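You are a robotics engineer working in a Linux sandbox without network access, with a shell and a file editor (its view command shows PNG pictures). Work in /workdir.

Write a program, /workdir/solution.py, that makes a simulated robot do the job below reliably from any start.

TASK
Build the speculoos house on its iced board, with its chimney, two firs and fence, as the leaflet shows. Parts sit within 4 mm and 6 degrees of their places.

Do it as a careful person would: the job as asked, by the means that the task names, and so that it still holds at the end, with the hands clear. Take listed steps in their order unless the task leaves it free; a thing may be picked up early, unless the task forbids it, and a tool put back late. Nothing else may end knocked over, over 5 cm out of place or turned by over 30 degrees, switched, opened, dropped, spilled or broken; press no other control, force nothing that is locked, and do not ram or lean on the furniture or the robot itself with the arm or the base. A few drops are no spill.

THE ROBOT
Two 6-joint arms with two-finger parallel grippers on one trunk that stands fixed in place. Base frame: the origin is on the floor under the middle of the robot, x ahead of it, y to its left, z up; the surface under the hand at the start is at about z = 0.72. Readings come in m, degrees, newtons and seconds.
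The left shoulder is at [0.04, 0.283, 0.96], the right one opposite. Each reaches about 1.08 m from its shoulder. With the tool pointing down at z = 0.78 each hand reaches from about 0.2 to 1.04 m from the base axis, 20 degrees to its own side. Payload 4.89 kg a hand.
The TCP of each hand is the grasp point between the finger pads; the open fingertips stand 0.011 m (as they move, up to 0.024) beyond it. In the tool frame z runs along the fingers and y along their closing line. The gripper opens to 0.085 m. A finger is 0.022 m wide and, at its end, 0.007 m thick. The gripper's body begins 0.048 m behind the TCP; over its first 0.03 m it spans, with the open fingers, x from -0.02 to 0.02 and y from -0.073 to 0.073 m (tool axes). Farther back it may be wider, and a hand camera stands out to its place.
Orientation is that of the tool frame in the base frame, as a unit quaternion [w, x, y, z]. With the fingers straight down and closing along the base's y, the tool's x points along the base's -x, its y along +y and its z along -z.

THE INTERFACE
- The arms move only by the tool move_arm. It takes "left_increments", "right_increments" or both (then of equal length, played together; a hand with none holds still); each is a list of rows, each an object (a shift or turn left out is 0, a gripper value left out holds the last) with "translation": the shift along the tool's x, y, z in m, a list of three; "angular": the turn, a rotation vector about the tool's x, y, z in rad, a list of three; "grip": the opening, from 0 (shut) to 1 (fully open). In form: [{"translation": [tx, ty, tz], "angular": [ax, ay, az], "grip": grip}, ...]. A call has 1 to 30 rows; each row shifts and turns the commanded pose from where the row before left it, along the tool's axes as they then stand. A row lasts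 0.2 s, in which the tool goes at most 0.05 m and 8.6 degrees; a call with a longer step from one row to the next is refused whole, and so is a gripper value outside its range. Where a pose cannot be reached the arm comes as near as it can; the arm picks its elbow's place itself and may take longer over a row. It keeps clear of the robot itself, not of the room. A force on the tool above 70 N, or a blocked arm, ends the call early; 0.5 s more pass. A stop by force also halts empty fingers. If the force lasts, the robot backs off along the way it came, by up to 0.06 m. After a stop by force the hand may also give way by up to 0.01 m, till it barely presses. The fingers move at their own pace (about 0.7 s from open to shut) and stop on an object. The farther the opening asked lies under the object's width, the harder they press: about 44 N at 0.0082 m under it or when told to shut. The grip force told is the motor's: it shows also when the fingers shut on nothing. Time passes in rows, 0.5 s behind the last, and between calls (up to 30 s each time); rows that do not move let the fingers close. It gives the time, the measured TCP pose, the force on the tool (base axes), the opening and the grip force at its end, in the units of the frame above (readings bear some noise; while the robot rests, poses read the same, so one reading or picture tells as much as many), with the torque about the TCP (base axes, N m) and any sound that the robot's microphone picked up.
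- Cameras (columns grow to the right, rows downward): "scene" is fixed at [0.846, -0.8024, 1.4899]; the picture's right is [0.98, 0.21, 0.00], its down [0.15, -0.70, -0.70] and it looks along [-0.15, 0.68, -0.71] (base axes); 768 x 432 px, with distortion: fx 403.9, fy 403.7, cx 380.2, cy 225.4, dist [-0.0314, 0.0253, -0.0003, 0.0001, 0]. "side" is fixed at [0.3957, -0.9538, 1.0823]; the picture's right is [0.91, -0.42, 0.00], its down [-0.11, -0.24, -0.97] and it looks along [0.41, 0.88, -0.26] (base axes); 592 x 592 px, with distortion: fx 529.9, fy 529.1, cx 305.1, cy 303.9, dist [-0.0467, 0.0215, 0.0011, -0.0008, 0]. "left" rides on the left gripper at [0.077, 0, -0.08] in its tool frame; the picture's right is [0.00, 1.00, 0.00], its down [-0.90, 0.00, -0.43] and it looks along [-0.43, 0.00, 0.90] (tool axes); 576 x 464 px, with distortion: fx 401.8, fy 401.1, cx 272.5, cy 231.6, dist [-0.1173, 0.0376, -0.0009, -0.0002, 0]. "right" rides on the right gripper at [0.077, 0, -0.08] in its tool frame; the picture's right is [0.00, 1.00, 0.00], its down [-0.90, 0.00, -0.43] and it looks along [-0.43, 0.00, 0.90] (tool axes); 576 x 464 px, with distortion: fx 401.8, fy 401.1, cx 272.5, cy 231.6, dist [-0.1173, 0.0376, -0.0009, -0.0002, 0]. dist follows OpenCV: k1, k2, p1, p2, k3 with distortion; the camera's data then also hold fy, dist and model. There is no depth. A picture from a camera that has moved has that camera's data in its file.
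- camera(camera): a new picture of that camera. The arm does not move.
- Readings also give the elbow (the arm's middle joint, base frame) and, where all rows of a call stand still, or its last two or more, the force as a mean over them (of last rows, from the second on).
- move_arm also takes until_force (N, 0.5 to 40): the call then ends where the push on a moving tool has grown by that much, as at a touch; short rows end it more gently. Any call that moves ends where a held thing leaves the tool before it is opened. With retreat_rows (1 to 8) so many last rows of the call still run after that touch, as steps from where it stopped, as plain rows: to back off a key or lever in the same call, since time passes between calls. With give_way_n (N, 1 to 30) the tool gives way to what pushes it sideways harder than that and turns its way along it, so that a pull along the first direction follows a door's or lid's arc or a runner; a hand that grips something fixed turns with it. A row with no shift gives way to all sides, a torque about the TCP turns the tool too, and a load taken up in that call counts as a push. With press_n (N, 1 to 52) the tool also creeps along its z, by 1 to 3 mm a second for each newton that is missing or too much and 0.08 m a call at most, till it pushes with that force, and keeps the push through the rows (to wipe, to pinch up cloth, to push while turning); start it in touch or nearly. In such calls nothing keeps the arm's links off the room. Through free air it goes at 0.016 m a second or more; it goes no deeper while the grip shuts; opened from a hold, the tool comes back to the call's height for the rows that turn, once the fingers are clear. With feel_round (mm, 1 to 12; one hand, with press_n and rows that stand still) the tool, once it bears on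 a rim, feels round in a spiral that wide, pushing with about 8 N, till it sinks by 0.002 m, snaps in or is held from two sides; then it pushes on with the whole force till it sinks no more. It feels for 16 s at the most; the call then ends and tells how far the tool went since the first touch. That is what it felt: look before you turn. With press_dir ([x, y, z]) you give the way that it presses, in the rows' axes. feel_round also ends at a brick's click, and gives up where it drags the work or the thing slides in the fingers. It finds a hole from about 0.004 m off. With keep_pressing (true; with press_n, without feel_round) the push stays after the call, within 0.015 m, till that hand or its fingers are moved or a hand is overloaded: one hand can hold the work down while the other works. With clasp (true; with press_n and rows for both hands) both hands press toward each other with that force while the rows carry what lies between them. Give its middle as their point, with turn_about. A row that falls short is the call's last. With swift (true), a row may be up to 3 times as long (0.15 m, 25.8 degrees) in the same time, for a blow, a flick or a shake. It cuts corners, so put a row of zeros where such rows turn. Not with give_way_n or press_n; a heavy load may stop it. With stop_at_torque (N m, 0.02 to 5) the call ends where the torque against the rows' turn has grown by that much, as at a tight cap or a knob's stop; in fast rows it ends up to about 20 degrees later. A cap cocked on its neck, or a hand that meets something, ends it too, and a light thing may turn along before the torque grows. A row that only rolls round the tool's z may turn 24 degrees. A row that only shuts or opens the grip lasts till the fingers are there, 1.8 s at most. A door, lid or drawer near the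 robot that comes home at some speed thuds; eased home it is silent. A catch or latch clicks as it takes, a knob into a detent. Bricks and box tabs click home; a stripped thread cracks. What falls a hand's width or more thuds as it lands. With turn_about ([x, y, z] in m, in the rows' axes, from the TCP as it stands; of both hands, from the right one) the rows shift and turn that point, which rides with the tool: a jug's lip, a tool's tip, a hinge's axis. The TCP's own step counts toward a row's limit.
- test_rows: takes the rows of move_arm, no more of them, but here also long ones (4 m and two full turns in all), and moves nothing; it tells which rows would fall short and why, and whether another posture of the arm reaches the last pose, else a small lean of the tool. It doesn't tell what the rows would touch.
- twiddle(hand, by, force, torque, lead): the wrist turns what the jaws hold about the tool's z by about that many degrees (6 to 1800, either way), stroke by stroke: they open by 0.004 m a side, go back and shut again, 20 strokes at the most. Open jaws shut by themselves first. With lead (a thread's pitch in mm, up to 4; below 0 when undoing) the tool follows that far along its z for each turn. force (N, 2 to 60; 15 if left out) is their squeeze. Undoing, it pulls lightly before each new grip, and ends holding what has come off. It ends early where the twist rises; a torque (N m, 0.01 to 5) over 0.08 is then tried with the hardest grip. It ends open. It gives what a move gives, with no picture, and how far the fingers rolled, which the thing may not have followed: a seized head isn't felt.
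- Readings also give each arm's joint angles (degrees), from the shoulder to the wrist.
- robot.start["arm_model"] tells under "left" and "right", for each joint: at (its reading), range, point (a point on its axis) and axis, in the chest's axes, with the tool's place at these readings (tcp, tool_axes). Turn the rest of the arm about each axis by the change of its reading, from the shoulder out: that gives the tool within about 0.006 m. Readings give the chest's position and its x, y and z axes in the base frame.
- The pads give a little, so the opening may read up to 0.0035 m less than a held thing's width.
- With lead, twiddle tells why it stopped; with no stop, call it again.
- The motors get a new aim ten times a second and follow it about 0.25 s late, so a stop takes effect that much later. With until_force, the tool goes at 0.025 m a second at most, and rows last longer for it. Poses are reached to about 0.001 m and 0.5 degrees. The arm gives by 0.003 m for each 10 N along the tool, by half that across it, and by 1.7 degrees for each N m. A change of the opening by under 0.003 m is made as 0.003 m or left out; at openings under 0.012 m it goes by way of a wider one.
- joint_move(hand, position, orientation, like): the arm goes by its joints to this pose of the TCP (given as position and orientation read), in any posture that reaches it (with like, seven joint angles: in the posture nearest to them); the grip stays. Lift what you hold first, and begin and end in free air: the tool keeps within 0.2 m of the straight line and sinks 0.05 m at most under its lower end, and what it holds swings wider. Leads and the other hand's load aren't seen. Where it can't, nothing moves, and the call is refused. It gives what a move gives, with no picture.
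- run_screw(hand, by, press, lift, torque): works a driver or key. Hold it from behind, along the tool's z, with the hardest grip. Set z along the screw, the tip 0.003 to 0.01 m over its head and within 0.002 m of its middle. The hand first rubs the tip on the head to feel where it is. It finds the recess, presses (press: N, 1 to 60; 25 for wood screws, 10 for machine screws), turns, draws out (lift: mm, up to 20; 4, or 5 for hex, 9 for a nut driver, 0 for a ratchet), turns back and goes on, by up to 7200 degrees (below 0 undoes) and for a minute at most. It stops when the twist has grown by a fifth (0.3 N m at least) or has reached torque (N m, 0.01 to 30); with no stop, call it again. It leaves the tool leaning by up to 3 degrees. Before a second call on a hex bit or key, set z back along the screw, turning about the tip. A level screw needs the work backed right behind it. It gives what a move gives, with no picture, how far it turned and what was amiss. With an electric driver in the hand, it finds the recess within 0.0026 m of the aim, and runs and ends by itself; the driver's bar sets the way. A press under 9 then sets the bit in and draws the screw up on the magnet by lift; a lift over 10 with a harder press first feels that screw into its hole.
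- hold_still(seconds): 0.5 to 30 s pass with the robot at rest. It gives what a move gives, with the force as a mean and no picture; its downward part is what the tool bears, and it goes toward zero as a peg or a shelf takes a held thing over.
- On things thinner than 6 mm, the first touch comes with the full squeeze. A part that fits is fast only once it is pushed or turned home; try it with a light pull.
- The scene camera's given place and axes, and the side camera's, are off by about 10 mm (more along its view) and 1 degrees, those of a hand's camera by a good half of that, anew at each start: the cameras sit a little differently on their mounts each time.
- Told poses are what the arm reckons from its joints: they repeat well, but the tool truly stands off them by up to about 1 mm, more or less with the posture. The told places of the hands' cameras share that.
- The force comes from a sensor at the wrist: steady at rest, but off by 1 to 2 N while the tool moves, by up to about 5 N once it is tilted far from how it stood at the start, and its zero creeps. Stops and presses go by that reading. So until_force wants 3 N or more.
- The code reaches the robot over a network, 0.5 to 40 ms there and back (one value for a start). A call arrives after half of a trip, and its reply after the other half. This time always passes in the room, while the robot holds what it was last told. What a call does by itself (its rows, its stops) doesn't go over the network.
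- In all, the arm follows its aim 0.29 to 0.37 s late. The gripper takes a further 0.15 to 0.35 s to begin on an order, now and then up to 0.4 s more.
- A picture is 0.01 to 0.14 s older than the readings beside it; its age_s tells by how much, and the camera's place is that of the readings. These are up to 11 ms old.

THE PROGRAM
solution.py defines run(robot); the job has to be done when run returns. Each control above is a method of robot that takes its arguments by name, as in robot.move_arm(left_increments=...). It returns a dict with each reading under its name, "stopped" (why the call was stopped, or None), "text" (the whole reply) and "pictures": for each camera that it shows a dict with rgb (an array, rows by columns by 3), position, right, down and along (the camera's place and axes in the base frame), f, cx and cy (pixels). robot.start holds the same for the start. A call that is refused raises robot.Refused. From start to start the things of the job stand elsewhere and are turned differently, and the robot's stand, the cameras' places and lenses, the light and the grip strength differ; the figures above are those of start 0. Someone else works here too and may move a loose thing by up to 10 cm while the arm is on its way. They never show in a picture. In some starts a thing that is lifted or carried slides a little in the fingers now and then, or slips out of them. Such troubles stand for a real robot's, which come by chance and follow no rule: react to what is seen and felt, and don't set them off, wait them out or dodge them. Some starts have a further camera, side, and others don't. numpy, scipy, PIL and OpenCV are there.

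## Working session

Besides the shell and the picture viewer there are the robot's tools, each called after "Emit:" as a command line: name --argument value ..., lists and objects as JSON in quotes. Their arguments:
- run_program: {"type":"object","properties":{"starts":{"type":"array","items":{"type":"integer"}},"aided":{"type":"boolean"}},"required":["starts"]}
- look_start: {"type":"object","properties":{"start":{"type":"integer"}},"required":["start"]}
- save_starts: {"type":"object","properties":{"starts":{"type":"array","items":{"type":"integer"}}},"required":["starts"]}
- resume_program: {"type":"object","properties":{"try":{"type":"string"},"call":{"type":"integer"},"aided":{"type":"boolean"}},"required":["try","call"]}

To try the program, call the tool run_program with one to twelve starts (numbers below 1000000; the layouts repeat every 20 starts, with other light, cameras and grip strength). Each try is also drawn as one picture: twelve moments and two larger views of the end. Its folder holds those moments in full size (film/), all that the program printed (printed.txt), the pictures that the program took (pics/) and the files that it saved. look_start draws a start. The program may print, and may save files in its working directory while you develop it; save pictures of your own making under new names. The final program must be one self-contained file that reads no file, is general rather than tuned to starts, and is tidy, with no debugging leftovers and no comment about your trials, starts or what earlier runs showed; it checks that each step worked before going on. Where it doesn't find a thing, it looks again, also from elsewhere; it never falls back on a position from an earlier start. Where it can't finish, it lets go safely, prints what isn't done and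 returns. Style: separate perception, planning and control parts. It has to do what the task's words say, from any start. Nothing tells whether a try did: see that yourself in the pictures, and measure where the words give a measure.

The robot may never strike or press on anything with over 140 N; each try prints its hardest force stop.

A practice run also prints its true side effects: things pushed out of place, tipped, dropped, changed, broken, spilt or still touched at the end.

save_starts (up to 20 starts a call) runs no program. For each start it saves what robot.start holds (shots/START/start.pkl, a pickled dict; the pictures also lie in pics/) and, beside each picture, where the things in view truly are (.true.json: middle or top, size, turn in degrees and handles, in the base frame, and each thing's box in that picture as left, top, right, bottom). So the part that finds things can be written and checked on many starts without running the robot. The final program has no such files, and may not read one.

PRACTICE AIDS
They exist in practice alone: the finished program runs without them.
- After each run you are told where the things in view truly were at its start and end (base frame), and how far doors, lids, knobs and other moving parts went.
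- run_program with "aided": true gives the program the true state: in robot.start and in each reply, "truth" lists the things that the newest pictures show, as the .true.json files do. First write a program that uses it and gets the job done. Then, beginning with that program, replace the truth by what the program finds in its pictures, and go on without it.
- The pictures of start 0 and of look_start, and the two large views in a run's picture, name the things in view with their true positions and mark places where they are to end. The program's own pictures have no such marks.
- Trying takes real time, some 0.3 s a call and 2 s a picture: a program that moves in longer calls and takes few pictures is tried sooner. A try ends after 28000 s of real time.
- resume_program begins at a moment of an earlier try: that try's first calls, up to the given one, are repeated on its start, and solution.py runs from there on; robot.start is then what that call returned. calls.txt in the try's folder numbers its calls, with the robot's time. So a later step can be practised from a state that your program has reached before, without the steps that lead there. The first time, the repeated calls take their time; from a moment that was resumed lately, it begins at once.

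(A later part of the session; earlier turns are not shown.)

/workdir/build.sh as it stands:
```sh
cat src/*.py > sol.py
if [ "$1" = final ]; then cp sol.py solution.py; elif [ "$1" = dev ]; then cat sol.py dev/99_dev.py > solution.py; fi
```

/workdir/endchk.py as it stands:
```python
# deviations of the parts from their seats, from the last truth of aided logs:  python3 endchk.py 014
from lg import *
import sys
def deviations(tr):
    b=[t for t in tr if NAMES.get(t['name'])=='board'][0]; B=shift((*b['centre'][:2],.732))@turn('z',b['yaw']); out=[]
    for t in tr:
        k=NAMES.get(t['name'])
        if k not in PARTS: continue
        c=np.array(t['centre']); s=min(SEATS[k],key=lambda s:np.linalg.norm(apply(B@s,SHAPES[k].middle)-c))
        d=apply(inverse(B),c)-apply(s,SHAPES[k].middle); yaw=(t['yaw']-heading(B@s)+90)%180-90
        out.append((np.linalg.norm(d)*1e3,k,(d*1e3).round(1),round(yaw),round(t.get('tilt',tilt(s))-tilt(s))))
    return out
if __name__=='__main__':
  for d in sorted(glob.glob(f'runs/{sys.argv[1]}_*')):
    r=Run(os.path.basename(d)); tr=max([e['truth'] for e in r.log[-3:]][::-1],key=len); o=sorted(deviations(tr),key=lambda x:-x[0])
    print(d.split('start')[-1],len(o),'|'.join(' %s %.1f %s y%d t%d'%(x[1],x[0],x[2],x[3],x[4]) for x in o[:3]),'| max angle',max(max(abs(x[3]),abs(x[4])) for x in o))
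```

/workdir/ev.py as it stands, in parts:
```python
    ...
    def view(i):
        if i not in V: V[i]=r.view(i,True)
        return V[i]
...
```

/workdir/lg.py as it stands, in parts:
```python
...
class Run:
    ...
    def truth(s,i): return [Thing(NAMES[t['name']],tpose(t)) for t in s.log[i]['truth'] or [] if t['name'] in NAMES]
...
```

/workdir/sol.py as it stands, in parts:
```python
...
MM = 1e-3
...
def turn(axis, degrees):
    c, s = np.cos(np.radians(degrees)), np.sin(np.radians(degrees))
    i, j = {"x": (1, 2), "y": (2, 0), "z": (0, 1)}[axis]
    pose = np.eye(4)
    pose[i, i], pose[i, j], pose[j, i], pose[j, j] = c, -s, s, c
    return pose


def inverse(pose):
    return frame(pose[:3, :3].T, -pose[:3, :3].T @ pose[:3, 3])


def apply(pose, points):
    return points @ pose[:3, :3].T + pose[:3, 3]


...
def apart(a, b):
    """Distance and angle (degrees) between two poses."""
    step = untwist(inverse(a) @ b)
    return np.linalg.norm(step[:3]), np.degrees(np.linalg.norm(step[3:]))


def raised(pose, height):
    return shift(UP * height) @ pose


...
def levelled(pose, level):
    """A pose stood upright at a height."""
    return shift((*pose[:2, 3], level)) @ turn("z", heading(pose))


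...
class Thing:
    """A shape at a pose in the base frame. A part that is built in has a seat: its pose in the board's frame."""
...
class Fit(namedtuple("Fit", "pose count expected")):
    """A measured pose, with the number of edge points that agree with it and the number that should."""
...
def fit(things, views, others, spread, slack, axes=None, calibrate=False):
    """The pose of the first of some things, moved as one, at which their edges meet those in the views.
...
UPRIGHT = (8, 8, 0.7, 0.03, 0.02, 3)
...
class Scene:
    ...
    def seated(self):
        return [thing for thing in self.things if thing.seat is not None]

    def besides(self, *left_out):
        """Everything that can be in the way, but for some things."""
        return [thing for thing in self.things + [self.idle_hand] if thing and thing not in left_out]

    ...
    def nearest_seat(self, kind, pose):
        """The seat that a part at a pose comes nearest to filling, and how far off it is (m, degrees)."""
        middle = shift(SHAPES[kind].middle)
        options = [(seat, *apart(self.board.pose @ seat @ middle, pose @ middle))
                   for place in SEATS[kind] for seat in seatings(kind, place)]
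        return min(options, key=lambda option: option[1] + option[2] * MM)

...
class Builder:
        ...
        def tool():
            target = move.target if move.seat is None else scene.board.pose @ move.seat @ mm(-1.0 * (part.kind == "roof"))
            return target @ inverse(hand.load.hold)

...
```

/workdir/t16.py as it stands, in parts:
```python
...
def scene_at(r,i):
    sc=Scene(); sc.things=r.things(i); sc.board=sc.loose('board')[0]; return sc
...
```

```bash
cd /workdir && cat > t22.py <<'EOF'
# board at hover: strategies against truth
from t16 import *
import collections
res=collections.defaultdict(list)
for s in sys.argv[2:]:
    r=Run(sys.argv[1]+'_start'+s)
    for i,e in enumerate(r.log):
        if not e['held'] or not r.log[i-1]['held'] or r.log[i-1]['hand']!=e['hand']: continue
        kind,hold=e['held']; sc=scene_at(r,i-1)
        if kind not in ('roof','chimney','pointed fir','fence'): continue
        part=min((t for t in sc.things if t.kind==kind and t.seat is None),key=lambda t:apart(t.pose,r.log[i-1]['tool']@hold)[0])
        tb=[t for j in range(i,-1,-1) for t in r.truth(j) if t.kind=='board'][0]
        if apart(tb.pose,sc.board.pose)[1]>90: tb.pose=tb.pose@turn('z',180)
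        seat,d,_=sc.nearest_seat(kind,raised(e['tool']@hold,-0.04))
        if d>0.06: continue
        vs=[r.view(i-1),r.view(i)]; vs[0].camera=vs[1].camera
        # held part must be masked per view: use a view subclass trick
        def others(v):
            part.pose=v.tool@hold; return sc.besides(sc.board)
        def one(views,comp,start):
            pose=levelled(start,sc.table+.012); oth=others(views[-1])
            if len(views)>1: oth=oth+[Thing(kind,views[0].tool@hold)]
            if not comp: return fit([Thing('board',pose)],views,oth,UPRIGHT,6*MM)
            return fit([Thing('board',pose)]+[Thing(t.kind,pose@t.seat) for t in sc.seated()],views,[t for t in oth if t.seat is None],UPRIGHT,6*MM)
        out={'prev':Fit(sc.board.pose,0,0),'b1':one(vs[:1],0,sc.board.pose),'b2':one(vs[1:],0,sc.board.pose),'c1':one(vs[:1],1,sc.board.pose),'c2':one(vs[1:],1,sc.board.pose),'bb':one(vs,0,sc.board.pose),'cc':one(vs,1,sc.board.pose)}
        line_=[]
        for k,f in out.items():
            err=(apply(inverse(tb.pose)@f.pose,seat[:3,3])-seat[:3,3])[:2]*1e3
            res[kind,k].append(err); line_.append('%s %s %d/%d'%(k,err.round(1),f.count,f.expected))
        print(s,i,kind,e['hand'][0],' | '.join(line_),flush=True)
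for (kind,k),v in res.items(): v=np.array(v); print(kind,k,'rms',np.sqrt((v**2).mean(0)).round(2),'max',np.abs(v).max(0).round(1))
EOF
export OMP_NUM_THREADS=1; (python3 t22.py 014 105 106 107 108 110 > /tmp/a.txt &  python3 t22.py 014 111 112 113 116 117 > /tmp/b.txt; wait); grep -h -E " roof| chimney" /tmp/a.txt /tmp/b.txt; grep -h rms /tmp/a.txt /tmp/b.txt
```

```text
105 63 roof r prev [-1.2 -1.2] 0/0 | b1 [-0.7  0.7] 115/118 | b2 [-0.9  0.9] 75/79 | c1 [0.  0.6] 366/487 | c2 [0.2 0.8] 307/398 | bb [-0.9  0.8] 147/153 | cc [0.1 0.7] 566/635
105 77 roof r prev [0.4 1.1] 0/0 | b1 [0.4 0.9] 104/104 | b2 [0.6 1. ] 130/130 | c1 [-0.2  2.9] 125/150 | c2 [0.2 2.8] 194/324 | bb [0.4 0.9] 104/104 | cc [-0.2  2.9] 133/150
105 84 chimney r prev [0.9 1.3] 0/0 | b1 [0.2 0.9] 141/141 | b2 [0.2 1.2] 127/127 | c1 [-0.4  1.7] 630/760 | c2 [-0.6  2.1] 545/669 | bb [0.2 1. ] 268/268 | cc [-0.5  2. ] 1210/1407
106 62 roof r prev [ 2.1 -0.1] 0/0 | b1 [ 0.9 -0.6] 66/67 | b2 [ 0.6 -0.6] 65/65 | c1 [ 0.1 -0.7] 235/293 | c2 [ 0.1 -0.3] 185/319 | bb [ 0.7 -0.6] 86/87 | cc [ 0.2 -0.8] 270/311
106 68 roof r prev [ 0.9 -0.6] 0/0 | b1 [ 1.6 -0.3] 109/112 | b2 [1.6 0. ] 83/87 | c1 [ 0.3 -0.1] 355/492 | c2 [0.6 0.1] 233/366 | bb [ 1.5 -0.1] 147/155 | cc [ 0.4 -0. ] 466/580
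106 75 chimney r prev [ 0.7 -0.4] 0/0 | b1 [ 0.9 -0.7] 130/130 | b2 [ 0.7 -0.6] 107/107 | c1 [ 0.3 -0.1] 486/706 | c2 [0.2 0.1] 398/590 | bb [ 0.9 -0.7] 236/237 | cc [0.2 0.1] 970/1275
107 50 roof r prev [ 0.9 -0.4] 0/0 | b1 [ 1.  -0.3] 23/35 | b2 [ 1.  -0.1] 20/30 | c1 [0.7 0.6] 206/242 | c2 [1.1 1. ] 113/140 | bb [ 1.  -0.1] 35/52 | cc [0.6 0.7] 207/244
107 56 roof r prev [ 0.1 -0.2] 0/0 | b1 [ 0.5 -0.8] 113/115 | b2 [ 0.2 -0.8] 88/90 | c1 [-0.2 -1.4] 378/481 | c2 [-0.3 -1.5] 308/399 | bb [ 0.3 -0.8] 157/160 | cc [-0.4 -1.5] 573/618
107 62 chimney r prev [-0.1 -0.7] 0/0 | b1 [ 0.3 -0.6] 137/137 | b2 [ 0.4 -0.5] 123/123 | c1 [ 0.  -1.2] 573/798 | c2 [ 0.1 -1.3] 492/665 | bb [ 0.3 -0.6] 260/260 | cc [ 0.1 -1.3] 1150/1404
108 47 roof r prev [-1.1  1.1] 0/0 | b1 [0.7 0.9] 108/108 | b2 [0.7 0.8] 140/140 | c1 [0.7 0.9] 108/108 | c2 [0.4 1.6] 260/294 | bb [0.7 0.9] 108/108 | cc [0.7 0.9] 108/108
108 53 roof r prev [0.7 0.6] 0/0 | b1 [0.8 0.5] 129/129 | b2 [0.1 0.4] 157/157 | c1 [0.5 1. ] 193/203 | c2 [-0.   0.6] 313/398 | bb [0.8 0.4] 141/141 | cc [0.4 0.7] 210/222
108 59 chimney r prev [0.5 0.7] 0/0 | b1 [0.8 1. ] 147/147 | b2 [0.8 0.5] 135/135 | c1 [0.5 1.3] 511/744 | c2 [0.6 0.8] 492/647 | bb [0.9 0.8] 282/282 | cc [0.5 1. ] 1071/1350
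110 44 roof r prev [0.2 0.4] 0/0 | b1 [ 1.1 -0.6] 159/159 | b2 [ 0.2 -0.6] 77/77 | c1 [ 1.2 -0.3] 293/307 | c2 [ 0.6 -0.1] 215/333 | bb [ 1.1 -0.5] 166/166 | cc [ 1.2 -0.4] 303/318
110 50 roof r prev [ 0.8 -0.2] 0/0 | b1 [ 0.3 -0.7] 123/125 | b2 [ 0.7 -0.5] 96/96 | c1 [ 0.6 -0.1] 424/547 | c2 [ 0.7 -0.1] 345/416 | bb [ 0.5 -0.6] 183/183 | cc [ 0.8 -0.2] 629/681
110 56 chimney r prev [ 1.4 -0.7] 0/0 | b1 [ 1.1 -0.5] 144/145 | b2 [ 0.7 -0.3] 114/114 | c1 [ 1.2 -0.6] 604/784 | c2 [ 1.  -0.4] 538/641 | bb [ 1.  -0.5] 260/260 | cc [ 1.1 -0.5] 1232/1411
111 51 roof r prev [1.4 0.2] 0/0 | b1 [-0.5 -1.1] 133/142 | b2 [-0.4 -0.9] 116/134 | c1 [-0.6  0.5] 409/611 | c2 [-0.6  0.7] 225/392 | bb [-0.3 -1. ] 223/247 | cc [-0.6  0.7] 466/686
111 57 roof r prev [-1.2  0. ] 0/0 | b1 [0.8 0.3] 130/130 | b2 [0.5 0.3] 120/120 | c1 [ 0.2 -0.4] 487/638 | c2 [-0.  -0.5] 333/426 | bb [0.7 0.3] 216/216 | cc [-0.  -0.5] 703/803
111 63 chimney r prev [ 0.1 -0.3] 0/0 | b1 [-0.1 -0.4] 160/160 | b2 [-0.1 -0.5] 142/142 | c1 [-0.2 -0.1] 581/744 | c2 [-0.2  0.1] 518/632 | bb [-0.1 -0.4] 302/302 | cc [-0.2  0.1] 1128/1355
112 57 roof r prev [ 2.4 -0.9] 0/0 | b1 [ 0.4 -0.3] 109/125 | b2 [-0.  -0.4] 79/98 | c1 [ 0.9 -1.3] 447/559 | c2 [ 1.1 -1.3] 220/341 | bb [ 0.3 -0.4] 170/196 | cc [ 1.1 -1.3] 497/616
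112 64 roof r prev [-1.   1.2] 0/0 | b1 [3.3 2.2] 112/117 | b2 [3.4 1.6] 103/107 | c1 [1.7 2. ] 405/542 | c2 [1.8 1.6] 351/413 | bb [3.2 1.9] 180/186 | cc [1.6 1.8] 589/641
112 70 chimney r prev [1.4 1.1] 0/0 | b1 [1.4 0.8] 150/150 | b2 [1.5 0.9] 131/131 | c1 [1.7 2.9] 378/763 | c2 [1.5 2.7] 307/606 | bb [1.4 0.8] 281/281 | cc [1.7 2.9] 824/1345
113 64 roof l prev [1.3 0.8] 0/0 | b1 [1.1 0.6] 126/126 | b2 [1.3 0.9] 158/158 | c1 [2.3 0.3] 135/150 | c2 [1.3 1.2] 338/387 | bb [1.1 0.7] 130/130 | cc [2.3 0.4] 155/155
113 70 roof r prev [0.9 0.7] 0/0 | b1 [ 1.3 -0.4] 117/117 | b2 [ 1.2 -0.1] 101/101 | c1 [1.1 0. ] 386/525 | c2 [0.7 0.2] 281/403 | bb [ 1.2 -0.2] 179/179 | cc [0.8 0.1] 559/656
113 76 chimney r prev [ 0.4 -0.3] 0/0 | b1 [-0. -0.] 140/140 | b2 [ 0.1 -0.4] 127/127 | c1 [ 0.2 -0.1] 609/816 | c2 [ 0.4 -0.4] 505/630 | bb [ 0.1 -0.2] 267/267 | cc [ 0.3 -0.3] 1190/1408
116 43 roof r prev [ 2.2 -0.2] 0/0 | b1 [ 0.5 -1.1] 75/83 | b2 [ 0.7 -1.2] 90/90 | c1 [ 0.8 -0.7] 128/153 | c2 [-0.4 -1. ] 109/148 | bb [ 0.4 -1.2] 112/120 | cc [-0.4 -1. ] 184/230
116 49 roof r prev [ 0.1 -2.6] 0/0 | b1 [ 0.6 -3. ] 114/115 | b2 [ 0.2 -2.7] 95/97 | c1 [ 1.2 -2.4] 272/458 | c2 [ 1.6 -2.2] 325/387 | bb [ 0.3 -2.8] 175/177 | cc [ 1.3 -2.4] 524/604
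116 55 chimney r prev [-0.2 -1.7] 0/0 | b1 [ 0.8 -0.1] 298/298 | b2 [ 1.1 -0.4] 285/285 | c1 [ 1.1 -1.3] 582/976 | c2 [ 1.4 -0.2] 594/886 | bb [ 1.  -0.2] 583/583 | cc [ 1.2 -1.1] 1245/1821
117 43 roof r prev [-1.7 -2.3] 0/0 | b1 [-1.2 -1. ] 49/49 | b2 [-1.8 -0.7] 35/35 | c1 [-0.9 -0.9] 258/311 | c2 [-0.7 -0.4] 208/265 | bb [-1.3 -1. ] 74/74 | cc [-0.6 -0.4] 376/418
117 50 roof r prev [-0.9 -1.2] 0/0 | b1 [ 0.7 -0.4] 93/95 | b2 [ 0.2 -0.6] 100/103 | c1 [0.7 0.3] 327/455 | c2 [1.3 0.6] 308/397 | bb [ 0.1 -0.7] 156/160 | cc [1.1 0.5] 519/565
117 56 chimney r prev [-0.6 -0.4] 0/0 | b1 [-0.2 -0.2] 142/142 | b2 [-0.4 -0.2] 114/114 | c1 [ 0.3 -0.4] 553/708 | c2 [ 0.3 -0.2] 502/609 | bb [-0.3 -0.2] 255/256 | cc [ 0.3 -0.3] 1103/1307
roof prev rms [1.  0.7] max [2.1 1.2]
roof b1 rms [0.9 0.7] max [1.6 0.9]
roof b2 rms [0.8 0.6] max [1.6 1. ]
roof c1 rms [0.6 1.2] max [1.2 2.9]
roof c2 rms [0.5 1.2] max [1.1 2.8]
roof bb rms [0.9 0.6] max [1.5 0.9]
roof cc rms [0.6 1.2] max [1.2 2.9]
chimney prev rms [0.9 0.8] max [1.4 1.3]
chimney b1 rms [0.8 0.8] max [1.1 1. ]
chimney b2 rms [0.6 0.7] max [0.8 1.2]
chimney c1 rms [0.6 1.1] max [1.2 1.7]
chimney c2 rms [0.6 1.2] max [1.  2.1]
chimney bb rms [0.7 0.7] max [1. 1.]
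chimney cc rms [0.6 1.2] max [1.1 2. ]
pointed fir prev rms [0.7 1.1] max [1.2 2.2]
pointed fir b1 rms [0.8 1.1] max [1.4 1.7]
pointed fir b2 rms [0.7 0.9] max [1.1 1.5]
pointed fir c1 rms [0.9 1.3] max [1.4 2. ]
pointed fir c2 rms [0.9 1.2] max [1.5 1.9]
pointed fir bb rms [0.8 1. ] max [1.2 1.6]
pointed fir cc rms [0.9 1.2] max [1.4 1.9]
fence prev rms [0.7 1.3] max [1.1 2.4]
fence b1 rms [0.7 1. ] max [1.  2.1]
fence b2 rms [0.7 1.1] max [1.  2.2]
fence c1 rms [1.2 1.1] max [2.9 1.9]
fence c2 rms [1.1 1.3] max [3.  2.2]
fence bb rms [0.7 1.1] max [0.9 2.1]
fence cc rms [1.2 1. ] max [2.9 1.7]
roof prev rms [1.4 1.3] max [2.4 2.6]
roof b1 rms [1.3 1.3] max [3.3 3. ]
roof b2 rms [1.4 1.2] max [3.4 2.7]
roof c1 rms [1.2 1.2] max [2.3 2.4]
roof c2 rms [1.1 1.1] max [1.8 2.2]
roof bb rms [1.2 1.3] max [3.2 2.8]
roof cc rms [1.2 1.1] max [2.3 2.4]
chimney prev rms [0.7 1. ] max [1.4 1.7]
chimney b1 rms [0.7 0.4] max [1.4 0.8]
chimney b2 rms [0.8 0.5] max [1.5 0.9]
chimney c1 rms [0.9 1.4] max [1.7 2.9]
chimney c2 rms [1.  1.2] max [1.5 2.7]
chimney bb rms [0.8 0.5] max [1.4 0.8]
chimney cc rms [1.  1.4] max [1.7 2.9]
pointed fir prev rms [0.6 2.3] max [1.2 4.9]
pointed fir b1 rms [0.9 0.8] max [1.6 1.3]
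pointed fir b2 rms [1.  0.8] max [1.8 1.3]
pointed fir c1 rms [1.1 1.1] max [2.1 2.3]
pointed fir c2 rms [1.1 0.9] max [1.9 1.9]
pointed fir bb rms [1.  0.8] max [1.8 1.3]
pointed fir cc rms [1.1 1. ] max [2.1 2.1]
fence prev rms [1.4 1.1] max [2.6 2.3]
fence b1 rms [1.4 0.8] max [2.2 1.2]
fence b2 rms [1.4 0.9] max [2.4 1.6]
fence c1 rms [1.7 1.2] max [2.9 2.3]
fence c2 rms [1.9 1.2] max [2.9 2.4]
fence bb rms [1.4 0.8] max [2.3 1.4]
fence cc rms [1.8 1.1] max [2.9 2.2]
```

```bash
cd /workdir && grep -n -A16 "TAKE roof" runs/014_start116/trace.txt | cut -c1-190 | tail -36; python3 endchk.py 014
```

```text
75: 382.3 TAKE roof right [ 905.9 -307.5  730.4] y-15.1 t[ 0. -0.] spot [12.  0. 24.] lean 40 w24
76- 391.2    measure roof [40] [ 0.3  4.6 -0.7] [ 0.  -0.  -0.5] 247/350 err [0. 1. 1.] tilt 0/0 yaw -2
77- 394.9    measure roof [41] [-0.6  0.2 -1.6] [0.  0.  0.1] 281/381 err [-0.  1. -0.] tilt 0/0 yaw -1
78- 394.9    measure roof [40, 41] [-0.6  0.2 -1.4] [0.  0.  0.2] 428/731 err [-0.  1. -0.] tilt 0/0 yaw -1
79- 404.2    grip True 23.6 mm 17.3 N
80- 405.3    TRUE in hand roof [-0.8  0.6 -0.7 -0.1]
81- 412.0    TRUE in hand roof [-0.1  0.2  0.8 -3.1]
82- 415.1    measure board [42] [-1.9 -1.2 -1. ] [-0.  0. -1.] 128/153 
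83- 418.9    measure board [43] [-0.8  0.1  1.3] [ 0.  -0.   0.5] 109/148 
84- 418.9    held roof 43 [-0.4  0.7 -0.5] [-0.  -0.   0.1] 69/322
85- 426.1    TRUE in hand roof [-0.   0.1 -0.4 -0.2]
86- 428.2    felt off [-0.6  0.4  3.2] dF [0.4 0.2 0.2] sq 16.9
87- 440.3    measure board [44, 45] [ 0.3 -0.4 -0.7] [ 0.   0.  -0.4] 300/300 
88- 440.3    measure roof [44, 45] [ 0.7  1.1 -0.6] [ 0.5  0.1 -0. ] 571/827 err [ 1.  1. -1.] tilt 42/42 yaw 0
89- 440.3 PLACED
90: 440.3 TAKE roof right [ 651.8 -286.4  723. ] y-101.9 t[-0. -0.] spot [12.  0. 22.] lean 0 w24
91- 447.7    measure roof [46] [3.1 1.9 5.2] [ 5.7 -1.  -2.2] 297/313 err [-1. -1.  2.] tilt 6/6 yaw -1
92- 452.1    measure roof [47] [-2.1  0.6 -2. ] [ 0.   0.9 -0.1] 350/450 err [ 0.  0. -0.] tilt 6/6 yaw -1
93- 452.1    measure roof [46, 47] [-1.5  0.6 -1.5] [-0.1  1.2 -0.2] 523/786 err [-0. -0.  0.] tilt 6/6 yaw -1
94- 460.9    grip True 23.6 mm 15.5 N
95- 462.0    TRUE in hand roof [-0.6  0.1  0.3  0.4]
96- 469.4    measure board [48] [ 0.5 -0.3  0.4] [-0.  0. -0.] 114/115 
97- 473.0    measure board [49] [0.9 0.7 0.4] [-0.1  0.  -0.1] 325/387 
98- 473.0    held roof 49 [-0.3  1.1  0. ] [-0.   0.  -0.3] 162/339
99- 481.2    felt off [-1.3  0.7  2.7] dF [ 0.2 -0.4  0.4] sq 15.9
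100- 492.9    measure board [50, 51] [-1.7 -0.3 -0.2] [ 0.  -0.   0.3] 259/260 
101- 492.9    measure roof [50, 51] [-0.4 -1.2 -0.6] [-0.5  0.5 -0.2] 404/636 err [2. 1. 0.] tilt 42/42 yaw -1
102- 492.9 PLACED
103- 492.9 TAKE chimney right [ 717.8 -171.8  729.6] y-91.6 t[0. 0.] spot [ 0.  0. 32.] lean 0 w36
104- 501.4    measure chimney [52] [ 0.1 -1.6  0.3] [-0.  -0.  -0.9] 242/249 err [0. 0. 1.] tilt 0/0 yaw -0
105- 504.7    measure chimney [53] [-0.3 -1.4  0.2] [ 0.   0.  -0.3] 189/198 err [-1.  1.  1.] tilt 0/0 yaw -1
106- 504.7    measure chimney [52, 53] [-0.2 -0.1 -0.8] [ 0.   0.  -0.3] 376/430 err [0. 0. 0.] tilt 0/0 yaw -1
104 13  fence 302.8 [275.5 125.7  -3. ] y5 t0| fence 218.1 [183.9 117.2  -3. ] y5 t0| pointed fir 4.3 [-0.1  4.3  0. ] y1 t0 | max angle 5
105 13  pointed fir 2.2 [1. 2. 0.] y0 t0| fence 2.0 [ 2. -0.  0.] y0 t0| roof 1.6 [-1.3  1.   0.3] y1 t0 | max angle 1
106 13  pointed fir 1.8 [-0.6 -1.7  0. ] y0 t1| forked fir 1.7 [ 1.5 -0.8  0. ] y0 t0| forked fir 1.6 [ 1.  -1.3  0. ] y0 t0 | max angle 1
107 13  side wall 1.9 [1.3 1.3 0.5] y0 t0| forked fir 1.4 [0.3 1.4 0. ] y0 t0| pointed fir 1.4 [0.3 1.4 0. ] y0 t0 | max angle 1
108 13  side wall 1.5 [-1.   1.  -0.5] y0 t0| fence 1.4 [1. 1. 0.] y0 t0| pointed fir 1.4 [1. 1. 0.] y0 t0 | max angle 1
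110 13  roof 1.8 [ 1.8 -0.2  0.3] y0 t0| forked fir 1.8 [ 1.5 -0.9  0. ] y0 t0| fence 1.6 [-1.6  0.   0. ] y0 t0 | max angle 1
111 13  side wall 2.0 [ 0.8  1.8 -0.5] y1 t0| pointed fir 2.0 [0.5 1.9 0. ] y1 t1| roof 1.9 [0.1 1.9 0.3] y0 t0 | max angle 1
112 13  roof 2.8 [1.2 2.5 0.3] y0 t0| roof 2.6 [ 0.8 -2.4  0.3] y0 t0| side wall 1.9 [ 1.  -1.4 -0.5] y0 t0 | max angle 1
113 13  side wall 2.0 [ 1.9  0.2 -0.5] y0 t0| pointed fir 1.9 [-0.7 -1.7  0. ] y-1 t0| pointed fir 1.3 [-0.2 -1.2  0. ] y0 t0 | max angle 1
116 13  roof 3.4 [ 2.  -2.7  0.3] y-1 t0| side wall 3.1 [ 2.7 -1.6  0.5] y-1 t0| side wall 3.1 [ 2.4  1.9 -0.5] y-1 t0 | max angle 1
117 13  pointed fir 2.2 [-0.   2.2  0. ] y-1 t0| pointed fir 1.3 [-1.3 -0.1  0. ] y0 t0| forked fir 1.3 [-1.3 -0.1  0. ] y0 t0 | max angle 1
118 13  fence 5.2 [ 1.4 -0.1  5. ] y1 t8| forked fir 2.1 [ 0.  -2.1  0. ] y1 t0| pointed fir 2.1 [ 0.  -2.1  0. ] y1 t0 | max angle 8
```

```bash
cd /workdir && sh build.sh dev && python3 -c "import solution"
```

```text
(no output)
```

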